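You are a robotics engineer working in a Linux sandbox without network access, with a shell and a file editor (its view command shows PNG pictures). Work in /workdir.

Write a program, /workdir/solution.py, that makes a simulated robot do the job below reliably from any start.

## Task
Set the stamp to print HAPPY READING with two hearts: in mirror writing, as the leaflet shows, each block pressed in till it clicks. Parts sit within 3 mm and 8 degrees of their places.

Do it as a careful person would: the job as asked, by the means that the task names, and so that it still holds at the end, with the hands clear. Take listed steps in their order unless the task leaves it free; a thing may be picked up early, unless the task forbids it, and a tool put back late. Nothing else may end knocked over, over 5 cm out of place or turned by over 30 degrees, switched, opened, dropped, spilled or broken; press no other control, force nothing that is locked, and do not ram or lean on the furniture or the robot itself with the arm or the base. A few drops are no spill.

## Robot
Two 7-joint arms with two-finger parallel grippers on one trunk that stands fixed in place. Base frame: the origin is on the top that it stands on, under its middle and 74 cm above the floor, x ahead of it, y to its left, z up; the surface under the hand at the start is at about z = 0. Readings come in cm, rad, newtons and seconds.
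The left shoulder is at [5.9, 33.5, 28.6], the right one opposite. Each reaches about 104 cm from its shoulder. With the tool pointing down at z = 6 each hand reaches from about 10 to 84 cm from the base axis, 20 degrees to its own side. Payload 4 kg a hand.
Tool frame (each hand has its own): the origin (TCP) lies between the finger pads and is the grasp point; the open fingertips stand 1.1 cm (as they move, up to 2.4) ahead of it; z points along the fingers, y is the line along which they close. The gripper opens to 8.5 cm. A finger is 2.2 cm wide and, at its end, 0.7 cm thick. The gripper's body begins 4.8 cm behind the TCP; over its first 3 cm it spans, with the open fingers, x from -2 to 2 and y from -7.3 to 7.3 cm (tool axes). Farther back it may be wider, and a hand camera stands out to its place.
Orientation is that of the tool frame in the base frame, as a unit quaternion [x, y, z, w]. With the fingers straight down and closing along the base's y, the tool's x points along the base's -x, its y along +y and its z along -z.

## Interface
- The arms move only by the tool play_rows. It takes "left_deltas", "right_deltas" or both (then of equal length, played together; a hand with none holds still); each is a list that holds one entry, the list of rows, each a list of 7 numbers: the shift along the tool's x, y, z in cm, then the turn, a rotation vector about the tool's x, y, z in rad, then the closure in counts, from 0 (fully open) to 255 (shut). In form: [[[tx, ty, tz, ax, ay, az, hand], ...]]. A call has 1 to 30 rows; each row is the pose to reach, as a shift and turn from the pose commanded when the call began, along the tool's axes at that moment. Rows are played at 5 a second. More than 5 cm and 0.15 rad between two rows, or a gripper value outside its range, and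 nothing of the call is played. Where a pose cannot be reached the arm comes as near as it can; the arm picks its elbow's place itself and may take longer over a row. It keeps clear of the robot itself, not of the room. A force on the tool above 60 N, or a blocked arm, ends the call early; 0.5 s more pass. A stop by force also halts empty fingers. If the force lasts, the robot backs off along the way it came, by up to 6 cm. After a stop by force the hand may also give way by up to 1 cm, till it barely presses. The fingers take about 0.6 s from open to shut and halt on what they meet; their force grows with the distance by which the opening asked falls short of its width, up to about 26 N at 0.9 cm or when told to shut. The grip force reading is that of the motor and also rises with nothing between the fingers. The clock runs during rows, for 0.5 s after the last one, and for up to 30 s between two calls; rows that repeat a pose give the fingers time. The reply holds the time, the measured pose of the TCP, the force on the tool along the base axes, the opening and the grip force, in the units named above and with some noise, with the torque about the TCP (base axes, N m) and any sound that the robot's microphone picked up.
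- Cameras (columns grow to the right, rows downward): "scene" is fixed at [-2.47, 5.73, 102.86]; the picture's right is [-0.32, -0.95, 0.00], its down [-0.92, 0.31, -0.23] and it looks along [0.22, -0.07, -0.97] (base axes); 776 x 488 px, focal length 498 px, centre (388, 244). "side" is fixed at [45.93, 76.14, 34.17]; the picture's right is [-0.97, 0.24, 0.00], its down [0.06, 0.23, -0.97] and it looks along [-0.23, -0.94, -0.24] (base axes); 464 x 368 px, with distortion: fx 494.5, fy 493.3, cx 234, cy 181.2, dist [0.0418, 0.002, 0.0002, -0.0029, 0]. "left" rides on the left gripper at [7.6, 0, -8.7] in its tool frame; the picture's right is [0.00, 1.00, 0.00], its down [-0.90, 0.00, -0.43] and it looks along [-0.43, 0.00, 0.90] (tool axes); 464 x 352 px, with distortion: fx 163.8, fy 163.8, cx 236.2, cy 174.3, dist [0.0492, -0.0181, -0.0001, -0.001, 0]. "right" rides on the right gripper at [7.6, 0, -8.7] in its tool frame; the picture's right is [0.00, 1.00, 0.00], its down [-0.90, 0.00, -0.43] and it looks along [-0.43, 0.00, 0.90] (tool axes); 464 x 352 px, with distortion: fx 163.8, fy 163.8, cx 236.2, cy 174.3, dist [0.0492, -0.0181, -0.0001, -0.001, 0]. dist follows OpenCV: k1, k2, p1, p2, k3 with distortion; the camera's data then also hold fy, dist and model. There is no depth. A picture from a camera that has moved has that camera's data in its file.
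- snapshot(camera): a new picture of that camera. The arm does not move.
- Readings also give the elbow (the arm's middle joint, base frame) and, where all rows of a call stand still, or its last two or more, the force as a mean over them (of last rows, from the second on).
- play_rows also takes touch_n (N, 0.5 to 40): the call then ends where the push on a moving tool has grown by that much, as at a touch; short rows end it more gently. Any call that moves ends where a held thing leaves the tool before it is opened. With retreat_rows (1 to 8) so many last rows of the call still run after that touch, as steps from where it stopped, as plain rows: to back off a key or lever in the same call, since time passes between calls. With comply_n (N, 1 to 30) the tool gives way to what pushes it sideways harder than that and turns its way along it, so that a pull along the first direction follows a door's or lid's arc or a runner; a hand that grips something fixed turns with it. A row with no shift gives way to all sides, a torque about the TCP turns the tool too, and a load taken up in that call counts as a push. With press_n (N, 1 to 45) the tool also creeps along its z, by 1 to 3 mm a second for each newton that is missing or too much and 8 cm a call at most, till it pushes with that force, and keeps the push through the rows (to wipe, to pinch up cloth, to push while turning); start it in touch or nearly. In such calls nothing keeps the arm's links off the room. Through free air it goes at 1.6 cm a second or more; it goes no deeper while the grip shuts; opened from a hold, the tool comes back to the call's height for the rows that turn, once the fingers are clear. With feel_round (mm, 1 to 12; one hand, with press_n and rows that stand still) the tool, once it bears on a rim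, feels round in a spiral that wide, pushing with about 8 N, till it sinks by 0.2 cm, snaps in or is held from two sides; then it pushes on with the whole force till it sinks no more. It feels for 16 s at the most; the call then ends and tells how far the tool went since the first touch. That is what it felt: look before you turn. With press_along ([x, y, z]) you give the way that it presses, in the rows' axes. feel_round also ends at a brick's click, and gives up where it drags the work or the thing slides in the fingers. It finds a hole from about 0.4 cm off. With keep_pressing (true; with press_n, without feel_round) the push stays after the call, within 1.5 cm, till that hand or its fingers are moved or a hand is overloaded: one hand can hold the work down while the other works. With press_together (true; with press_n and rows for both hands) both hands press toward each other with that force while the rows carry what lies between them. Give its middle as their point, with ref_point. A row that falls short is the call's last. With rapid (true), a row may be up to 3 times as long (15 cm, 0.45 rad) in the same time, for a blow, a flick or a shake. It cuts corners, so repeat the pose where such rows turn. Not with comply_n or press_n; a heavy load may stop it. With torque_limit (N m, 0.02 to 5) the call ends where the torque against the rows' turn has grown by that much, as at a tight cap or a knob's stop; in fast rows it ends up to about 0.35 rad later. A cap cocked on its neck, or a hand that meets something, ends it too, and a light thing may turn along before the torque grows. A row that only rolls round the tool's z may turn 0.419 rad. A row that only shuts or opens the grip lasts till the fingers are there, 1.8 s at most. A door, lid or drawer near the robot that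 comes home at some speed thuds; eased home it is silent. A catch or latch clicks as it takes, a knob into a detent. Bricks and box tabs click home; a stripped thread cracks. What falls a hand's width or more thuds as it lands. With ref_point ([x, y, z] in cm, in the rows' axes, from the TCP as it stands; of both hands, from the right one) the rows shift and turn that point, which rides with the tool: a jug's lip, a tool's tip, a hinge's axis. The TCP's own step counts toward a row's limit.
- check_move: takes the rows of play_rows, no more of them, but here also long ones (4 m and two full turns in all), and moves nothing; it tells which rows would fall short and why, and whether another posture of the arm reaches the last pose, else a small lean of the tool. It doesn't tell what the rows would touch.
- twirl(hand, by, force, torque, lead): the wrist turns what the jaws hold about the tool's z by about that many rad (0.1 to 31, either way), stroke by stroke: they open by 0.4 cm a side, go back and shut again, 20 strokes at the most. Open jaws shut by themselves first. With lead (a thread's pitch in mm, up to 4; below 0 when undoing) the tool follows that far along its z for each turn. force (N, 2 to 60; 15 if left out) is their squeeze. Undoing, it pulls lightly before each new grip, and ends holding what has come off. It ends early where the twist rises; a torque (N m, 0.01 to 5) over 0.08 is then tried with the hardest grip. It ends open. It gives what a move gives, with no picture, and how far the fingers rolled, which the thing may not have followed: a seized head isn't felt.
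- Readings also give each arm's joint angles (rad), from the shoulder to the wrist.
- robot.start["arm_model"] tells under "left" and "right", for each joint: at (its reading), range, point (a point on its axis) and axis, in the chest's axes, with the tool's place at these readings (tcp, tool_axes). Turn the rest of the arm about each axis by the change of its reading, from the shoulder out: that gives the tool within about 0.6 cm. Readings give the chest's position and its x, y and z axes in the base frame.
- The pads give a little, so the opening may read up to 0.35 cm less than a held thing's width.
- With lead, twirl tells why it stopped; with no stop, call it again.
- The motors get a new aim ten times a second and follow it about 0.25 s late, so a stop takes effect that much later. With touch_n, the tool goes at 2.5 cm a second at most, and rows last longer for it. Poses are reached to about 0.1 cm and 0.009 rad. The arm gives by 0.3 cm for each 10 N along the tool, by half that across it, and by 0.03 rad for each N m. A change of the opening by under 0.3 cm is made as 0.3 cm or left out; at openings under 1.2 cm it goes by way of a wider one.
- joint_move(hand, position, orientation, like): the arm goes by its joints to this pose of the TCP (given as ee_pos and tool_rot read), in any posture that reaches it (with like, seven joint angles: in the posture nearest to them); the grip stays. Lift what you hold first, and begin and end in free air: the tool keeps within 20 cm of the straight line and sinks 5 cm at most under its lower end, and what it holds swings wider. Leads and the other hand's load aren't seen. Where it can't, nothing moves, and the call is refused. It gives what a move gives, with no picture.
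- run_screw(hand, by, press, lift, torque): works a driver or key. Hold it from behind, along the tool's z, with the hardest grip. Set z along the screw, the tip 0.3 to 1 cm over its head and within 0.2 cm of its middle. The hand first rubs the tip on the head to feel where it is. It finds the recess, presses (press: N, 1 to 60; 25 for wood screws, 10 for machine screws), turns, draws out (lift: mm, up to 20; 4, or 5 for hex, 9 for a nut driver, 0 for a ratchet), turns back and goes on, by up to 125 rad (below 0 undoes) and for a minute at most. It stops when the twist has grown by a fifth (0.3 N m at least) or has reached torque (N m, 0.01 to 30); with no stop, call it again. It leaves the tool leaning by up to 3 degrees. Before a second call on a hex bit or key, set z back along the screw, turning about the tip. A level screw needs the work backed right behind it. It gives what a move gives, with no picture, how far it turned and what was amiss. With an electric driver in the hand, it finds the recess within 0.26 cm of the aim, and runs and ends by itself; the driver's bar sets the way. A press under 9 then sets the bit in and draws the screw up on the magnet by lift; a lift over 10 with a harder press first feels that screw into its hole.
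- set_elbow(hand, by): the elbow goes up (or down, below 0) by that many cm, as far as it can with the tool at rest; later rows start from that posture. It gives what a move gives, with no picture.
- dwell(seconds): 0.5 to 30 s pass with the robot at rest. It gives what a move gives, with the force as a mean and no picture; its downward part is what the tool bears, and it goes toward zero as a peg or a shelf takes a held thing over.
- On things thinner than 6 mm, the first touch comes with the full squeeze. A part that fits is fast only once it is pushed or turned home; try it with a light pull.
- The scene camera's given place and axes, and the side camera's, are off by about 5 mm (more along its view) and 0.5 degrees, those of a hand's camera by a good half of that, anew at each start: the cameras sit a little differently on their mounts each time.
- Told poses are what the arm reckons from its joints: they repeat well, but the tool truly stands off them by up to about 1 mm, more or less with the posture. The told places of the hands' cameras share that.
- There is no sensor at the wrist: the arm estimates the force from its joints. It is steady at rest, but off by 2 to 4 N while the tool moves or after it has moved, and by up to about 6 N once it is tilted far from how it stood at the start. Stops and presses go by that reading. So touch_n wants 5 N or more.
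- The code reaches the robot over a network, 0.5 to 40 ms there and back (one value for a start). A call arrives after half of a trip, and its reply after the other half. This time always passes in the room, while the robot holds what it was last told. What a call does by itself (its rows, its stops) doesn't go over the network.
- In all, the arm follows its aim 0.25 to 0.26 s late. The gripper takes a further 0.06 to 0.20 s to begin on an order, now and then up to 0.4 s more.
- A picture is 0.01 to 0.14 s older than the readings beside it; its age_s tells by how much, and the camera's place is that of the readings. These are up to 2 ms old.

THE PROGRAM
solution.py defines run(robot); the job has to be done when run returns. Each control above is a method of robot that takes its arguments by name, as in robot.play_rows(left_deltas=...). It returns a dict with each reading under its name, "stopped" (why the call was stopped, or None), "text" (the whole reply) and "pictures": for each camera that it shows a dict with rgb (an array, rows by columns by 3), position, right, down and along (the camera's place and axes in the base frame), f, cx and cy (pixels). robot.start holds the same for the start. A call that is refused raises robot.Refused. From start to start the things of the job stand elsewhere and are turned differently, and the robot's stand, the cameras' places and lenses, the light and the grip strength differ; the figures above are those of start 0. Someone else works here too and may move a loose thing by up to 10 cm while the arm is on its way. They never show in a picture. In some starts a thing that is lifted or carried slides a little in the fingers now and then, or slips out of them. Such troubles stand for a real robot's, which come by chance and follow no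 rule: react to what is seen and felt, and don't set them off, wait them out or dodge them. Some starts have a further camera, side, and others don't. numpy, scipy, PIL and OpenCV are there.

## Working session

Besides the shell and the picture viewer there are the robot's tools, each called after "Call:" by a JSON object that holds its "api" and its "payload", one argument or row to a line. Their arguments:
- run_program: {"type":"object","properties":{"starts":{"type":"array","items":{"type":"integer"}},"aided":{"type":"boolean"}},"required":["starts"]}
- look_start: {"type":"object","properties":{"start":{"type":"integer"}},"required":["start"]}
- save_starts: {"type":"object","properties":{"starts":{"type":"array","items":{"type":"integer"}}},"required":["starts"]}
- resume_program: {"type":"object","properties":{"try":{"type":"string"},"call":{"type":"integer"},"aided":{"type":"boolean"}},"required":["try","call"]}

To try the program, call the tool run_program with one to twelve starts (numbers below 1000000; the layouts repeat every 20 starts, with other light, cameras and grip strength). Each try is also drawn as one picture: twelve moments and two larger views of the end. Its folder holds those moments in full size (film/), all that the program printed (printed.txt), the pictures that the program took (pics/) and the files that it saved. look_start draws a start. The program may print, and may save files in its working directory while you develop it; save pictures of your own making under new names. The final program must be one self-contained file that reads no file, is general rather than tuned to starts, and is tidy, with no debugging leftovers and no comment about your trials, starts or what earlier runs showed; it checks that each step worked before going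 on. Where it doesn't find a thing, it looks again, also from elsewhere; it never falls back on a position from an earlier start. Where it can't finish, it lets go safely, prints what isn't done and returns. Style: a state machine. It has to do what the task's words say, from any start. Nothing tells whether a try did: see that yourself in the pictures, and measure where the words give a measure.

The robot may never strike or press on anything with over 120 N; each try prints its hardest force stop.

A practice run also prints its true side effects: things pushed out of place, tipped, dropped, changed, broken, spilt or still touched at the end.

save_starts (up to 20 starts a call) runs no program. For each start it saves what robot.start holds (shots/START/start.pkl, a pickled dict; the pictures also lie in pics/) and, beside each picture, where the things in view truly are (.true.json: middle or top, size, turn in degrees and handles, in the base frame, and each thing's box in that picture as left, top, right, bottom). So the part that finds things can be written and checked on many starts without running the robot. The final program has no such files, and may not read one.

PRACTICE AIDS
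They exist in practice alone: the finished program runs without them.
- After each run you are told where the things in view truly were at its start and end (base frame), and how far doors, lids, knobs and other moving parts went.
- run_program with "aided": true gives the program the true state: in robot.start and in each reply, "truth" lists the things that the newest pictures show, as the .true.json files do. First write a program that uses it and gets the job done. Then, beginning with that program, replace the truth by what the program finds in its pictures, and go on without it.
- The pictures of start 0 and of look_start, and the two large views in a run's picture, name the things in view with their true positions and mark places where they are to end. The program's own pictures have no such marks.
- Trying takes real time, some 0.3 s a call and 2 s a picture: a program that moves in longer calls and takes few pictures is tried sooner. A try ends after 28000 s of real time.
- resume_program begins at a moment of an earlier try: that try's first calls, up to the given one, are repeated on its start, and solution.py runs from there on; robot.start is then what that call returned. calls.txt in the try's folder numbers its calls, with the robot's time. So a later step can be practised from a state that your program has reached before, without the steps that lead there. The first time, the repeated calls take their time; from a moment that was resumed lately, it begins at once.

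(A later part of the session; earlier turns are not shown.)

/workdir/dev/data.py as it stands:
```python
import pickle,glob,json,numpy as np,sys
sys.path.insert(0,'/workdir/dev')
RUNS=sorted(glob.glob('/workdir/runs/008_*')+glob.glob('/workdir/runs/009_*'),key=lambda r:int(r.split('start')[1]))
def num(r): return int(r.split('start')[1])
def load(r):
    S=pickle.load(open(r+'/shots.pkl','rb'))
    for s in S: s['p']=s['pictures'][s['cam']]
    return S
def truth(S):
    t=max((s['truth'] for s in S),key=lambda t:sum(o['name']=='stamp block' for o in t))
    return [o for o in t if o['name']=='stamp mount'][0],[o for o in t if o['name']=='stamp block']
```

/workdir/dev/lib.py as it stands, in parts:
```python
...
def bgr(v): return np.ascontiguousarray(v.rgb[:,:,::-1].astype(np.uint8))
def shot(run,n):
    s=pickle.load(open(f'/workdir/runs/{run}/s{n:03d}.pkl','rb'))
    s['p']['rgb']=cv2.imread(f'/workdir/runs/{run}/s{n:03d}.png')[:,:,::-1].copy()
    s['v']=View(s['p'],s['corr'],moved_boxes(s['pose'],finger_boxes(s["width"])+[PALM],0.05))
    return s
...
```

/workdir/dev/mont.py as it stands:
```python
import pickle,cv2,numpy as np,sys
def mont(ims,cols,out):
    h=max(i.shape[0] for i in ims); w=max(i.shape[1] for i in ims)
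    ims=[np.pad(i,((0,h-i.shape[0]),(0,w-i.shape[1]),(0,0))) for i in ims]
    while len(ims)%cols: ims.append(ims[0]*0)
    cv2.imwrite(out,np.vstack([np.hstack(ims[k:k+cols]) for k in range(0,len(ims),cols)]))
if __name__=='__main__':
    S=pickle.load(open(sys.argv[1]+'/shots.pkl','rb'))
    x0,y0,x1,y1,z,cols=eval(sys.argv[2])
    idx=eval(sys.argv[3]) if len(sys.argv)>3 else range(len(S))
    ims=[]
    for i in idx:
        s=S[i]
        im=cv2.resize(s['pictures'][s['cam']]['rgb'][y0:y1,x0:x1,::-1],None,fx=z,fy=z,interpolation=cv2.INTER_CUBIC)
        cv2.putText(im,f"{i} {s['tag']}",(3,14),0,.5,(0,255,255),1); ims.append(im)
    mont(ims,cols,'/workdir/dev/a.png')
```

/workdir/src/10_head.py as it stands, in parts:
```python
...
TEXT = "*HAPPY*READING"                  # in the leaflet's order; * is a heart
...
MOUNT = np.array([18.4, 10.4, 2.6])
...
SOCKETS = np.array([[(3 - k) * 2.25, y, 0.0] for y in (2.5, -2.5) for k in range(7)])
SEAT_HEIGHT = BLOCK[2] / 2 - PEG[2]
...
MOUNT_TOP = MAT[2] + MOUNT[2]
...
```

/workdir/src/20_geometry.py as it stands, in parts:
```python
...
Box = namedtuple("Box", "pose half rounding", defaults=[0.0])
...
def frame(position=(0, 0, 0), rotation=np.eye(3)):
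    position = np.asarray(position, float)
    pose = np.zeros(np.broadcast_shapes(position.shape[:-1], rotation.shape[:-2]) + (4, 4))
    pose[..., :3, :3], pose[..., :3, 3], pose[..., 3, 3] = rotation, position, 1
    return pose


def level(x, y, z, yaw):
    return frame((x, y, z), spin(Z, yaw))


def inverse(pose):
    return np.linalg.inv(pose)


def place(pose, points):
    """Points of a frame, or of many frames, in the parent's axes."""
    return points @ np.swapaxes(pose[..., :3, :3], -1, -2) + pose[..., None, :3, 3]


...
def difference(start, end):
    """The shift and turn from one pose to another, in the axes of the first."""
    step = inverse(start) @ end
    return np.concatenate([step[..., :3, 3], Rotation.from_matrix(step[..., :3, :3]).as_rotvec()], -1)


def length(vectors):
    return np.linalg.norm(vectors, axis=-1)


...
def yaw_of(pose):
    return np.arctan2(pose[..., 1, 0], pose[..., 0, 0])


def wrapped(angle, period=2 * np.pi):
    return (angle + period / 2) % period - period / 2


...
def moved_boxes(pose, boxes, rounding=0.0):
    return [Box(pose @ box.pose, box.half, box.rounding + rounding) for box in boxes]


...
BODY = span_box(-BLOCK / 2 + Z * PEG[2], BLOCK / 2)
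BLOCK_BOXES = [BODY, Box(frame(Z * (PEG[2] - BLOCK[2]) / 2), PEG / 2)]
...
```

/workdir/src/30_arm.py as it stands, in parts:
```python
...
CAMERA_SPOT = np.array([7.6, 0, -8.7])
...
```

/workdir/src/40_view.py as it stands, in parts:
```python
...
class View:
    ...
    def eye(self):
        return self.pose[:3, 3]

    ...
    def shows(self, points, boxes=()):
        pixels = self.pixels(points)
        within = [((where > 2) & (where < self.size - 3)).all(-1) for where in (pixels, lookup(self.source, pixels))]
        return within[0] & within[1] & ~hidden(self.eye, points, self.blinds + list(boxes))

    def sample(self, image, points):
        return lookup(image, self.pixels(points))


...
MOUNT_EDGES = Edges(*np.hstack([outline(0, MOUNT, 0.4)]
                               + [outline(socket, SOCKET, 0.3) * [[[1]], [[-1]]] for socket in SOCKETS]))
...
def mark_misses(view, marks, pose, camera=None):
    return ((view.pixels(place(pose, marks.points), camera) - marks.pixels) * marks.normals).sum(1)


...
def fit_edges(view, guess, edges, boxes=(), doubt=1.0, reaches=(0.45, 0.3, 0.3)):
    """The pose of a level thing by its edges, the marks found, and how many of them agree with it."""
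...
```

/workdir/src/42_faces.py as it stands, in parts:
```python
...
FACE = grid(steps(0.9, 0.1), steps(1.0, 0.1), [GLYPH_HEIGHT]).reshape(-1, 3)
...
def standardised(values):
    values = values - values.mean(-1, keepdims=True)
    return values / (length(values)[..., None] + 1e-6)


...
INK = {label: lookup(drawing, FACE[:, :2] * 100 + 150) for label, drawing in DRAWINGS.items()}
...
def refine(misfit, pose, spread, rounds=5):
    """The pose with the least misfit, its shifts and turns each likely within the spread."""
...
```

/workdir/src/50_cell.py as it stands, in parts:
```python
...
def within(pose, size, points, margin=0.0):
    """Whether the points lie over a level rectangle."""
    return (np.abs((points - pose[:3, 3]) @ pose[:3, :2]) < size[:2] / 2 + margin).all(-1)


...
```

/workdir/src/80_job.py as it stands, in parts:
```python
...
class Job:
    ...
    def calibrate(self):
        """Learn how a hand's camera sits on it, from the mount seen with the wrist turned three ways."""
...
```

View /workdir/dev/a.png

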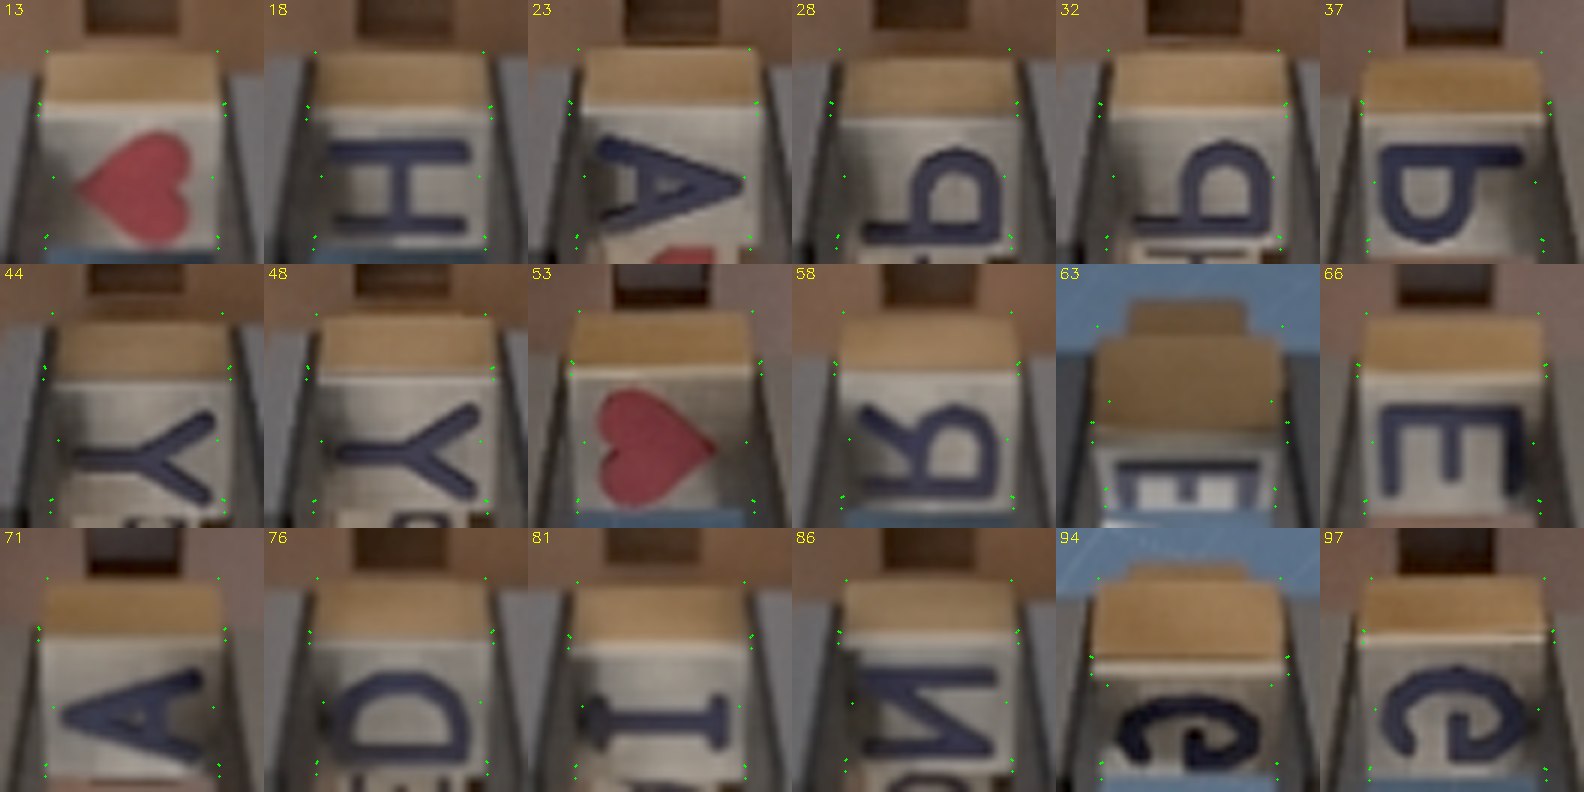

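```bash
cd /workdir && cat > /tmp/t7.py <<'E'
exec(open('/workdir/dev/lib.py').read())
run='011_start11'
ims=[]
for n in (13,18,23,28,32,37,44,48,53,58,66,71):
    s=shot(run,n); v=s['v']; held=s['pose']@s['load']
    print(n,s['cam'],(inverse(s['pose'])@v.told)[:3,3],difference(np.eye(4),s['corr']), 'yaw %.0f'%np.degrees(yaw_of(s['pose'])), s['load'][:3,3], s['p'].get('age_s'))
    im=cv2.resize(bgr(v)[170:260,190:280],None,fx=3,fy=3,interpolation=cv2.INTER_CUBIC)
    im=(255*(im/255.)**.6).astype(np.uint8)
    im[:,int(46.7*3)]=(0,255,0); im[:,int(30.7*3)]=(0,255,0); im[:,int(62.7*3)]=(0,255,0)
    cv2.putText(im,str(n)+s['cam'],(3,14),0,.5,(0,255,255),1); ims.append(im)
mont(ims,6,'dev/a.png')
E
python3 /tmp/t7.py
```

```text
13 right [ 7.665  0.    -8.672] [ 0.075  0.102 -0.147 -0.005 -0.001 -0.   ] yaw 90 [ 0.002 -0.     2.31 ] 0.051
18 right [ 7.661  0.011 -8.684] [ 0.075  0.102 -0.147 -0.005 -0.001 -0.   ] yaw 90 [-0.303 -0.     2.29 ] 0.031
23 left [ 7.644  0.094 -8.623] [-0.028  0.217 -0.073  0.005  0.001 -0.002] yaw 90 [-0.118  0.     2.31 ] 0.046
28 left [ 7.618  0.068 -8.595] [-0.028  0.217 -0.073  0.005  0.001 -0.002] yaw 90 [-0.232 -0.     2.32 ] 0.04
32 left [ 7.644  0.086 -8.582] [-0.028  0.217 -0.073  0.005  0.001 -0.002] yaw 90 [-0.253 -0.     2.321] 0.025
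37 left [ 7.609 -0.074 -8.577] [-0.028  0.217 -0.073  0.005  0.001 -0.002] yaw -90 [0.246 0.    2.451] 0.035
44 left [ 7.635  0.084 -8.596] [-0.028  0.217 -0.073  0.005  0.001 -0.002] yaw 90 [-0.257  0.     2.349] 0.048
48 left [ 7.647  0.106 -8.595] [-0.028  0.217 -0.073  0.005  0.001 -0.002] yaw 90 [-0.174  0.     2.381] 0.05
53 left [ 7.619 -0.077 -8.547] [-0.028  0.217 -0.073  0.005  0.001 -0.002] yaw -90 [ 0.277 -0.     2.4  ] 0.034
58 right [ 7.693  0.045 -8.64 ] [ 0.075  0.102 -0.147 -0.005 -0.001 -0.   ] yaw 90 [ 0.196 -0.     2.53 ] 0.024
66 right [ 7.607  0.004 -8.638] [ 0.075  0.102 -0.147 -0.005 -0.001 -0.   ] yaw -90 [ 0.289 -0.     2.329] 0.049
71 right [ 7.566  0.005 -8.671] [ 0.075  0.102 -0.147 -0.005 -0.001 -0.   ] yaw -90 [0.294 0.    2.39 ] 0.042
```

View /workdir/dev/a.png

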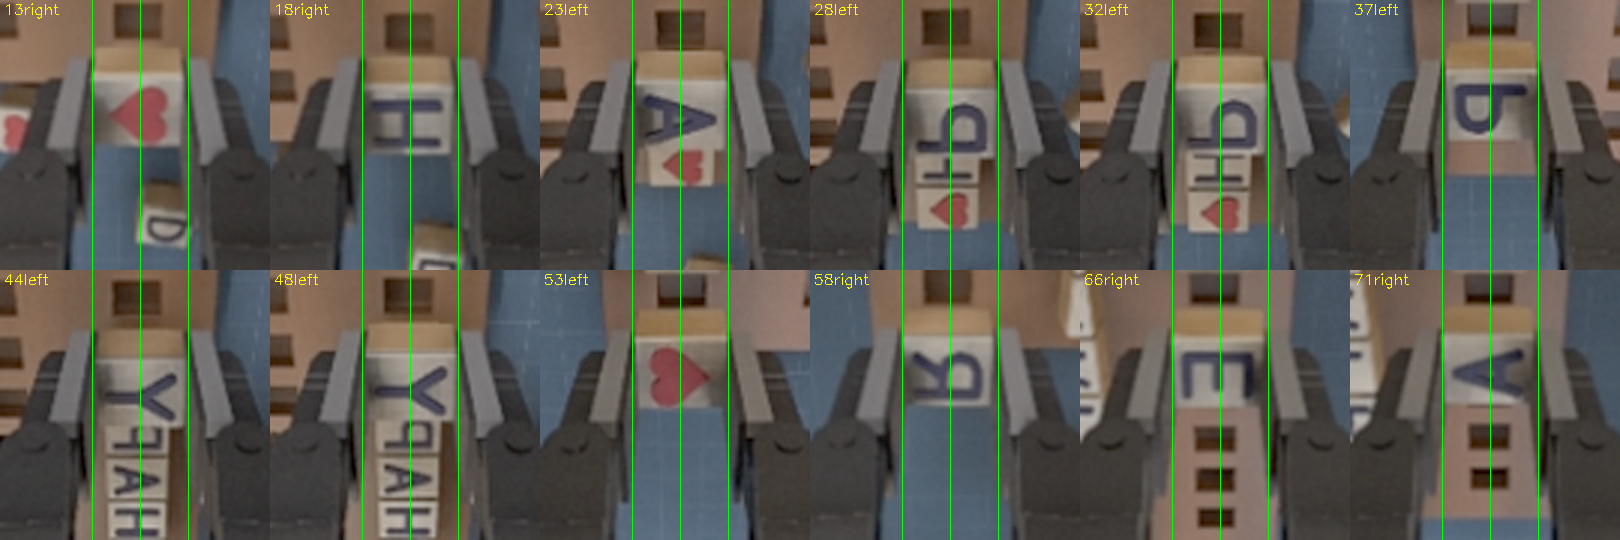

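```bash
cd /workdir && cat > /tmp/t7.py <<'E'
exec(open('/workdir/dev/lib.py').read())
run='011_start11'
for n in list(range(0,40))+list(range(60,70)):
    s=shot(run,n); v=s['v']
    rel=inverse(s['pose'])@v.told
    e=v.told[:3,3]-place(s['pose'],CAMERA_SPOT[None])[0]
    if n==0: r0=rel; print(rel, s['p']['position'], s['p']['right'], s['pose'])
    m=fit_edges(v,s['mount'],MOUNT_EDGES,[Box(s['mount']@frame(SOCKETS[k]+SEAT_HEIGHT*Z)@BODY.pose,BODY.half,.1) for k in s['seated']]+([] if s['load'] is None else moved_boxes(s['pose']@s['load'],BLOCK_BOXES,.3)),3)
    print(n,s['cam'][0],s['pose'][:3,3].round(1),'yaw %4.0f'%np.degrees(yaw_of(s['pose'])),'e',e,'rot',(difference(r0,rel)[3:]*1000).round(1), m[0][:3,3] if m[2]>100 else '')
E
python3 /tmp/t7.py
```

```text
[[-0.001 -0.903 -0.429  7.561]
 [ 1.    -0.001 -0.002 -0.029]
 [ 0.002 -0.429  0.903 -8.595]
 [ 0.     0.     0.     1.   ]] [25.05 -8.52 18.47] [-0.499  0.867 -0.005] [[-0.866 -0.5    0.004 31.62 ]
 [-0.5    0.866 -0.001 -4.72 ]
 [-0.003 -0.003 -1.     9.9  ]
 [ 0.     0.     0.     1.   ]]
0 l [31.6 -4.7  9.9] yaw -150 e [ 0.049 -0.006 -0.104] rot [0. 0. 0.] [29.488 -5.58   3.259]
1 l [28.3 -3.4  9.8] yaw  -60 e [ 0.089 -0.015 -0.1  ] rot [0.3 3.4 0.6] [29.59  -5.611  3.28 ]
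2 l [27.4 -6.9  9.8] yaw   30 e [ 0.105  0.036 -0.125] rot [-3.1  3.7  0.8] [29.649 -5.504  3.249]
3 r [31.7 -6.8  9.8] yaw  150 e [-0.039  0.027 -0.026] rot [-1.5  0.8 -1. ] [29.354 -5.511  3.203]
4 r [27.6 -7.3  9.7] yaw   45 e [ 0.023  0.044 -0.046] rot [-1.3  3.   0.3] [29.495 -5.398  3.175]
5 r [27.7 -3.6  9.7] yaw  -45 e [ 0.042  0.011 -0.016] rot [-0.3  4.   0.8] [29.574 -5.552  3.203]
6 r [ 6.7  0.1 17.7] yaw  -30 e [ 0.043  0.011 -0.076] rot [-0.9  2.7  1.2] 
7 r [ 15.9 -25.4  16. ] yaw   30 e [ 0.022  0.054 -0.046] rot [-2.7  2.6 -0.1] 
8 r [ 33.5 -27.   16.1] yaw  -60 e [ 0.024 -0.043 -0.043] rot [-0.4  1.8  0.4] [29.654 -5.545  3.39 ]
9 r [22.4 -7.5 16.1] yaw   30 e [ 0.076  0.041 -0.033] rot [-1.9  3.2  1.6] [29.499 -5.541  3.388]
10 r [30.4 14.9 16.1] yaw   60 e [ 0.057  0.07  -0.023] rot [-2.7  2.5  1.2] [29.371 -5.47   3.48 ]
11 r [14.4 -2.3  8.4] yaw  -30 e [ 0.01   0.021 -0.021] rot [-0.1  3.4  1.1] 
12 r [20.4 -5.8  8.9] yaw   13 e [ 0.045  0.036 -0.042] rot [-1.3  2.6  0.7] [29.487 -5.531  3.382]
13 r [ 32.  -12.3   9.6] yaw   90 e [ 0.     0.065 -0.028] rot [-2.8  1.4 -0.4] [29.485 -5.507  3.404]
14 r [ 32.  -12.3   7.4] yaw   90 e [ 0.013  0.088 -0.049] rot [-4.8  2.   0.5] [29.503 -5.496  3.395]
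15 r [ 32.  -12.3   9.6] yaw   90 e [-0.004  0.04  -0.05 ] rot [-3.7  2.5 -0.2] [29.495 -5.529  3.365]
16 r [ 38.3 -10.1   8.3] yaw   60 e [ 0.065  0.038 -0.049] rot [-3.2  1.7  0.8] [29.49  -5.451  3.391]
17 r [41.7 -3.7  8.8] yaw  114 e [ 0.023  0.071 -0.032] rot [-3.5  0.2  0.6] [29.454 -5.446  3.398]
18 r [31.9 -9.7  9.5] yaw   90 e [ 0.012  0.061 -0.017] rot [-2.4  3.5  0. ] [29.511 -5.48   3.411]
19 r [32.  -9.6  7.5] yaw   90 e [ 0.011  0.085 -0.028] rot [-4.6  2.  -1. ] [29.501 -5.465  3.412]
20 r [32.  -9.6  9.6] yaw   90 e [-0.005  0.068 -0.049] rot [-4.1  0.4 -1.3] [29.461 -5.504  3.399]
21 l [16.4 -9.9  7.5] yaw -150 e [ 0.047 -0.01  -0.121] rot [ 0.7 -0.2 -0.6] 
22 l [ 10.3 -13.4   8. ] yaw -177 e [ 0.05   0.012 -0.095] rot [-1.3 -0.8 -1.6] 
23 l [32.  -7.6  9.6] yaw   90 e [ 0.094  0.043 -0.078] rot [-2.3  1.9 -1.1] [29.567 -5.515  3.392]
24 l [32.2 -7.6  7.4] yaw   90 e [ 0.088  0.033 -0.088] rot [-2.7  1.9 -1.3] [29.587 -5.542  3.435]
25 l [32.1 -7.7  9.6] yaw   90 e [ 0.075  0.056 -0.115] rot [-4.1  3.7  0.3] [29.609 -5.565  3.386]
26 l [37.4 -8.2  8.3] yaw   90 e [ 0.065  0.03  -0.12 ] rot [-4.3  0.1 -0.4] [29.546 -5.595  3.388]
27 l [37.6 -1.2  8.9] yaw  -17 e [ 0.122 -0.011 -0.097] rot [-0.5  3.   0.6] [29.621 -5.598  3.432]
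28 l [32.1 -5.4  9.6] yaw   90 e [ 0.068  0.016 -0.105] rot [-2.6  1.6  0.8] [29.579 -5.578  3.4  ]
29 l [37.9 18.7  8.8] yaw  120 e [ 0.043  0.03  -0.123] rot [-4.2  1.3  0.2] [29.562 -5.78   3.376]
30 l [38.  11.5  8.4] yaw   90 e [ 0.109  0.065 -0.078] rot [-4.2  1.1 -0. ] 
31 l [38.  18.6  8.9] yaw  121 e [ 0.053  0.022 -0.083] rot [-1.8  1.3 -1.7] 
32 l [32.1 -5.3  9.6] yaw   90 e [ 0.087  0.043 -0.118] rot [-5.2  0.8 -0.9] [29.589 -5.564  3.394]
33 l [32.1 -5.2  7.5] yaw   90 e [ 0.083  0.053 -0.098] rot [-4.7  2.6  0.3] [29.591 -5.554  3.436]
34 l [32.1 -5.2  9.7] yaw   90 e [ 0.06   0.046 -0.105] rot [-2.6  2.6 -0.3] [29.6   -5.534  3.397]
35 l [ 15.8 -17.6   8.4] yaw  -60 e [ 0.076 -0.024 -0.103] rot [0.8 2.  1.9] [29.572 -5.49   3.339]
36 l [ 19.2 -23.4   9. ] yaw  -88 e [ 0.065 -0.041 -0.102] rot [-0.2  2.3 -0.7] 
37 l [32.1 -3.   9.7] yaw  -90 e [ 0.075 -0.009 -0.123] rot [-0.1  3.2  0.1] [29.606 -5.573  3.382]
38 l [32.1 -2.9  7.5] yaw  -90 e [ 0.08  -0.009 -0.123] rot [-0.7  1.2 -0.3] [29.594 -5.546  3.388]
39 l [32.1 -3.   9.7] yaw  -90 e [ 0.112 -0.022 -0.094] rot [ 0.5  1.6 -0.5] [29.619 -5.575  3.407]
60 r [ 27.  -12.4   9.7] yaw   90 e [ 0.024  0.078 -0.009] rot [-4.5  0.9 -0. ] [29.605 -5.541  3.426]
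61 r [ 25.8 -32.    4.7] yaw -150 e [-0.019 -0.011 -0.016] rot [-1.2 -0.3 -0.5] 
62 r [ 21.1 -36.6   7.8] yaw   -1 e [ 0.039  0.068 -0.041] rot [-1.4  3.3  1.3] 
63 r [38.4 11.8  8.5] yaw  -60 e [ 0.02   0.045 -0.049] rot [-0.3  2.6  0.2] 
64 r [32.1  9.   8.4] yaw   30 e [ 0.024  0.052 -0.049] rot [-3.4  3.4  0.3] [29.469 -5.514  3.466]
65 r [37.9 12.6  8.8] yaw  -61 e [ 0.032  0.045 -0.037] rot [0.5 2.5 1.8] 
66 r [26.9 -9.7  9.6] yaw  -90 e [-0.004 -0.007 -0.062] rot [-0.2  1.  -0.2] 
67 r [27.1 -9.6  7.4] yaw  -90 e [ 0.006 -0.003 -0.008] rot [ 1.1  0.5 -0.1] 
68 r [27.1 -9.7  9.6] yaw  -90 e [ 0.022  0.017 -0.018] rot [1.1 1.5 0.5] [29.61  -5.62   3.413]
69 r [19.7 21.9  8.4] yaw   60 e [ 0.039  0.05  -0.058] rot [-3.   1.9 -0. ] 
```

```bash
cd /workdir && cat > /tmp/t7.py <<'E'
exec(open('/workdir/dev/lib.py').read())
run='011_start11'
N=len(glob.glob(f'runs/{run}/s*.pkl'))
S=[shot(run,n) for n in range(N)]
cal={}
for cam,idx in (('left',(0,1,2)),('right',(3,4,5))):
    rel=inverse(S[idx[0]]['pose'])@S[idx[0]]['v'].told
    vs=[];ms=[]
    for n in idx:
        v=S[n]['v']; v.told=S[n]['pose']@rel; v.pose=v.told
        m,mk,ag=fit_edges(v,S[6]['mount'],MOUNT_EDGES,(),6); vs.append(v); ms.append(mk)
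    corr,mount,miss=calibrate(vs,ms,level(*m[:2,3],MOUNT_TOP,yaw_of(m)))
    cal[cam]=rel@corr; print(cam,cal[cam][:3,3],mount[:3,3],miss)
def fit2(v,guess,label,img):
    part=v.shows(place(guess,FACE))
    def mis(p): return standardised(v.sample(img,place(p,FACE[part])))-standardised(INK[label][part])
    p=refine(lambda p:40*mis(p),guess,[.3,.3,0,0,0,.1])
    return 1-length(mis(p))**2/2,p
for n,s in enumerate(S):
    if s['load'] is None or abs(s['pose'][2,2])<.99 or not within(s['mount'],MOUNT,s['pose'][:3,3]): continue
    v=s['v']; v.pose=s['pose']@cal[s['cam']]; held=s['pose']@s['load']
    label=TEXT[len(s['seated'])]
    R,G,B=np.moveaxis(v.log,-1,0)
    out=[]
    for img in (-v.green, (R-G if label=='*' else B-(R+G)/2).copy()):
        m,p=fit2(v,held,label,img); out.append('%.2f %s %5.1f'%(m,((p[:3,3]-held[:3,3])@s['pose'][:3,:3]*10)[:2].round(2),np.degrees(wrapped(yaw_of(p)-yaw_of(held)))))
    m=fit_edges(v,s['mount'],MOUNT_EDGES,[Box(s['mount']@frame(SOCKETS[k]+SEAT_HEIGHT*Z)@BODY.pose,BODY.half,.1) for k in s['seated']]+moved_boxes(held,BLOCK_BOXES,.3),1)
    print(n,s['cam'][0],label,' | '.join(out),m[0][:3,3],m[2],m[1].sought)
E
python3 /tmp/t7.py
```

```text
left [ 7.459 -0.009 -8.748] [29.496 -5.514  3.393] 0.10249476079090483
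right [ 7.621  0.088 -8.848] [29.466 -5.51   3.403] 0.10192987091196135
13 r * 0.73 [-0.11  0.19]   0.3 | 0.99 [-0.16 -0.23]  -0.2 [29.494 -5.503  3.4  ] 224 224
14 r * 0.72 [0.03 0.18]  -0.4 | 0.99 [-0.2  -0.22]   0.4 [29.488 -5.492  3.417] 207 207
18 r H 0.66 [ 0.46 -0.04]   0.0 | 0.88 [ 0.43 -0.16]   0.4 [29.475 -5.476  3.407] 228 228
19 r H 0.66 [ 0.44 -0.06]   0.3 | 0.91 [ 0.4  -0.16]   0.6 [29.492 -5.458  3.404] 210 210
23 l A 0.70 [0.81 0.33]   0.5 | 0.93 [ 0.78 -0.15]   0.6 [29.475 -5.503  3.359] 221 221
24 l A 0.69 [0.81 0.3 ]   0.4 | 0.92 [ 0.72 -0.22]   0.8 [29.5   -5.518  3.404] 204 204
28 l P 0.75 [-0.82  0.28]  -1.9 | 0.96 [-1.08  0.15]   1.5 [29.508 -5.539  3.395] 190 191
32 l P 0.74 [0.56 0.27]  -1.2 | 0.96 [0.37 0.08]   1.9 [29.513 -5.51   3.377] 187 187
33 l P 0.74 [0.56 0.26]  -1.3 | 0.96 [0.35 0.08]   1.7 [29.491 -5.527  3.4  ] 170 170
37 l P 0.76 [-0.91 -0.08]  -2.9 | 0.97 [-0.82  0.06]   0.4 [29.547 -5.564  3.396] 181 181
38 l P 0.77 [-0.89 -0.07]  -2.7 | 0.97 [-0.83  0.03]   0.6 [29.502 -5.548  3.403] 175 176
44 l Y 0.74 [-0.56  0.38]  -0.7 | 0.94 [-0.64  0.13]  -1.1 [29.515 -5.555  3.37 ] 121 121
48 l Y 0.74 [0.25 0.44]  -0.5 | 0.97 [0.16 0.09]  -1.0 [29.529 -5.556  3.385] 124 124
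49 l Y 0.73 [0.23 0.45]  -0.5 | 0.96 [0.13 0.05]  -0.7 [29.551 -5.556  3.411] 97 98
53 l * 0.79 [-0.16 -0.11]  -2.0 | 0.99 [-0.1   0.16]   1.0 [29.525 -5.579  3.439] 157 157
54 l * 0.81 [-0.13 -0.1 ]  -1.2 | 0.99 [-0.14  0.18]   1.3 [29.539 -5.558  3.433] 142 142
58 r R 0.69 [-0.71 -0.04]   1.3 | 0.91 [-0.7  -0.22]   0.5 [29.547 -5.535  3.426] 144 144
59 r R 0.72 [-0.68 -0.05]   0.9 | 0.92 [-0.69 -0.17]   0.9 [29.563 -5.508  3.389] 128 129
66 r E 0.79 [-0.27 -0.05]  -1.3 | 0.93 [-0.51 -0.05]   0.3 [29.578 -5.595  3.421] 91 109
67 r E 0.78 [-0.26 -0.04]  -1.5 | 0.92 [-0.45  0.02]   0.1 [29.568 -5.541  3.388] 96 113
71 r A 0.73 [ 0.34 -0.03]  -0.1 | 0.96 [0.04 0.01]  -0.1 [29.591 -5.588  3.404] 107 108
72 r A 0.74 [ 0.37 -0.04]  -0.4 | 0.94 [0.   0.05]  -0.1 [29.586 -5.624  3.424] 110 112
76 r D 0.76 [-0.07  0.16]  -3.4 | 0.91 [-0.08  0.06]  -4.0 [29.509 -5.573  3.396] 128 128
77 r D 0.76 [-0.05  0.13]  -2.3 | 0.90 [-0.1   0.07]  -3.2 [29.534 -5.598  3.414] 118 118
81 r I 0.77 [-0.47  0.22]  -1.0 | 0.91 [-0.31  0.03]  -1.7 [29.521 -5.514  3.437] 104 110
82 r I 0.79 [-0.48  0.2 ]  -1.0 | 0.92 [-0.34 -0.05]  -1.7 [29.545 -5.46   3.448] 78 95
86 r N 0.67 [0.18 0.15]  -0.4 | 0.92 [ 0.18 -0.3 ]   0.7 [29.5   -5.558  3.407] 85 86
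87 r N 0.68 [0.18 0.21]  -0.4 | 0.93 [ 0.15 -0.27]   0.5 [29.491 -5.561  3.414] 72 74
97 l G 0.79 [0.48 0.21]   0.6 | 0.92 [0.44 0.33]  -0.6 [29.635 -5.542  3.387] 78 78
98 l G 0.79 [0.5  0.23]   0.9 | 0.92 [0.47 0.33]  -0.7 [29.638 -3.712  3.413] 68 70
```

```bash
cd /workdir && cat > /tmp/t7.py <<'E'
exec(open('/workdir/dev/lib.py').read())
run='011_start11'
ims=[]
for n in (97,98):
    s=shot(run,n); v=s['v']; held=s['pose']@s['load']
    pose,marks,ag=fit_edges(v,s['mount'],MOUNT_EDGES,[Box(s['mount']@frame(SOCKETS[k]+SEAT_HEIGHT*Z)@BODY.pose,BODY.half,.1) for k in s['seated']]+moved_boxes(held,BLOCK_BOXES,.3),1)
    print(s['mount'][:3,3],pose[:3,3],marks.sought,len(marks.points),ag,(np.abs(marks.points[:,0])>9.19).sum())
    im=cv2.resize(bgr(v),None,fx=1.5,fy=1.5,interpolation=cv2.INTER_CUBIC)
    m=mark_misses(v,marks,pose)
    for p,e in zip(marks.pixels,m): cv2.circle(im,tuple((p*1.5+.25).astype(int)),1,(0,255,0) if abs(e)<.7 else (0,0,255),-1)
    ims.append(im)
mont(ims,2,'dev/a.png')
E
python3 /tmp/t7.py; grep -E "^ 66[5-9].*mount" runs/011_start11/log.txt
```

```text
[29.582 -5.591  3.429] [29.732 -5.546  3.398] 76 76 76 1
[29.732 -5.546  3.398] [29.725 -5.531  3.412] 68 68 68 1
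 665.9   mount [-0.03 -0.11  0.04 -0.    0.   -0.01] False
 668.0   mount [-0.02  0.01 -0.01  0.    0.   -0.  ] False
```

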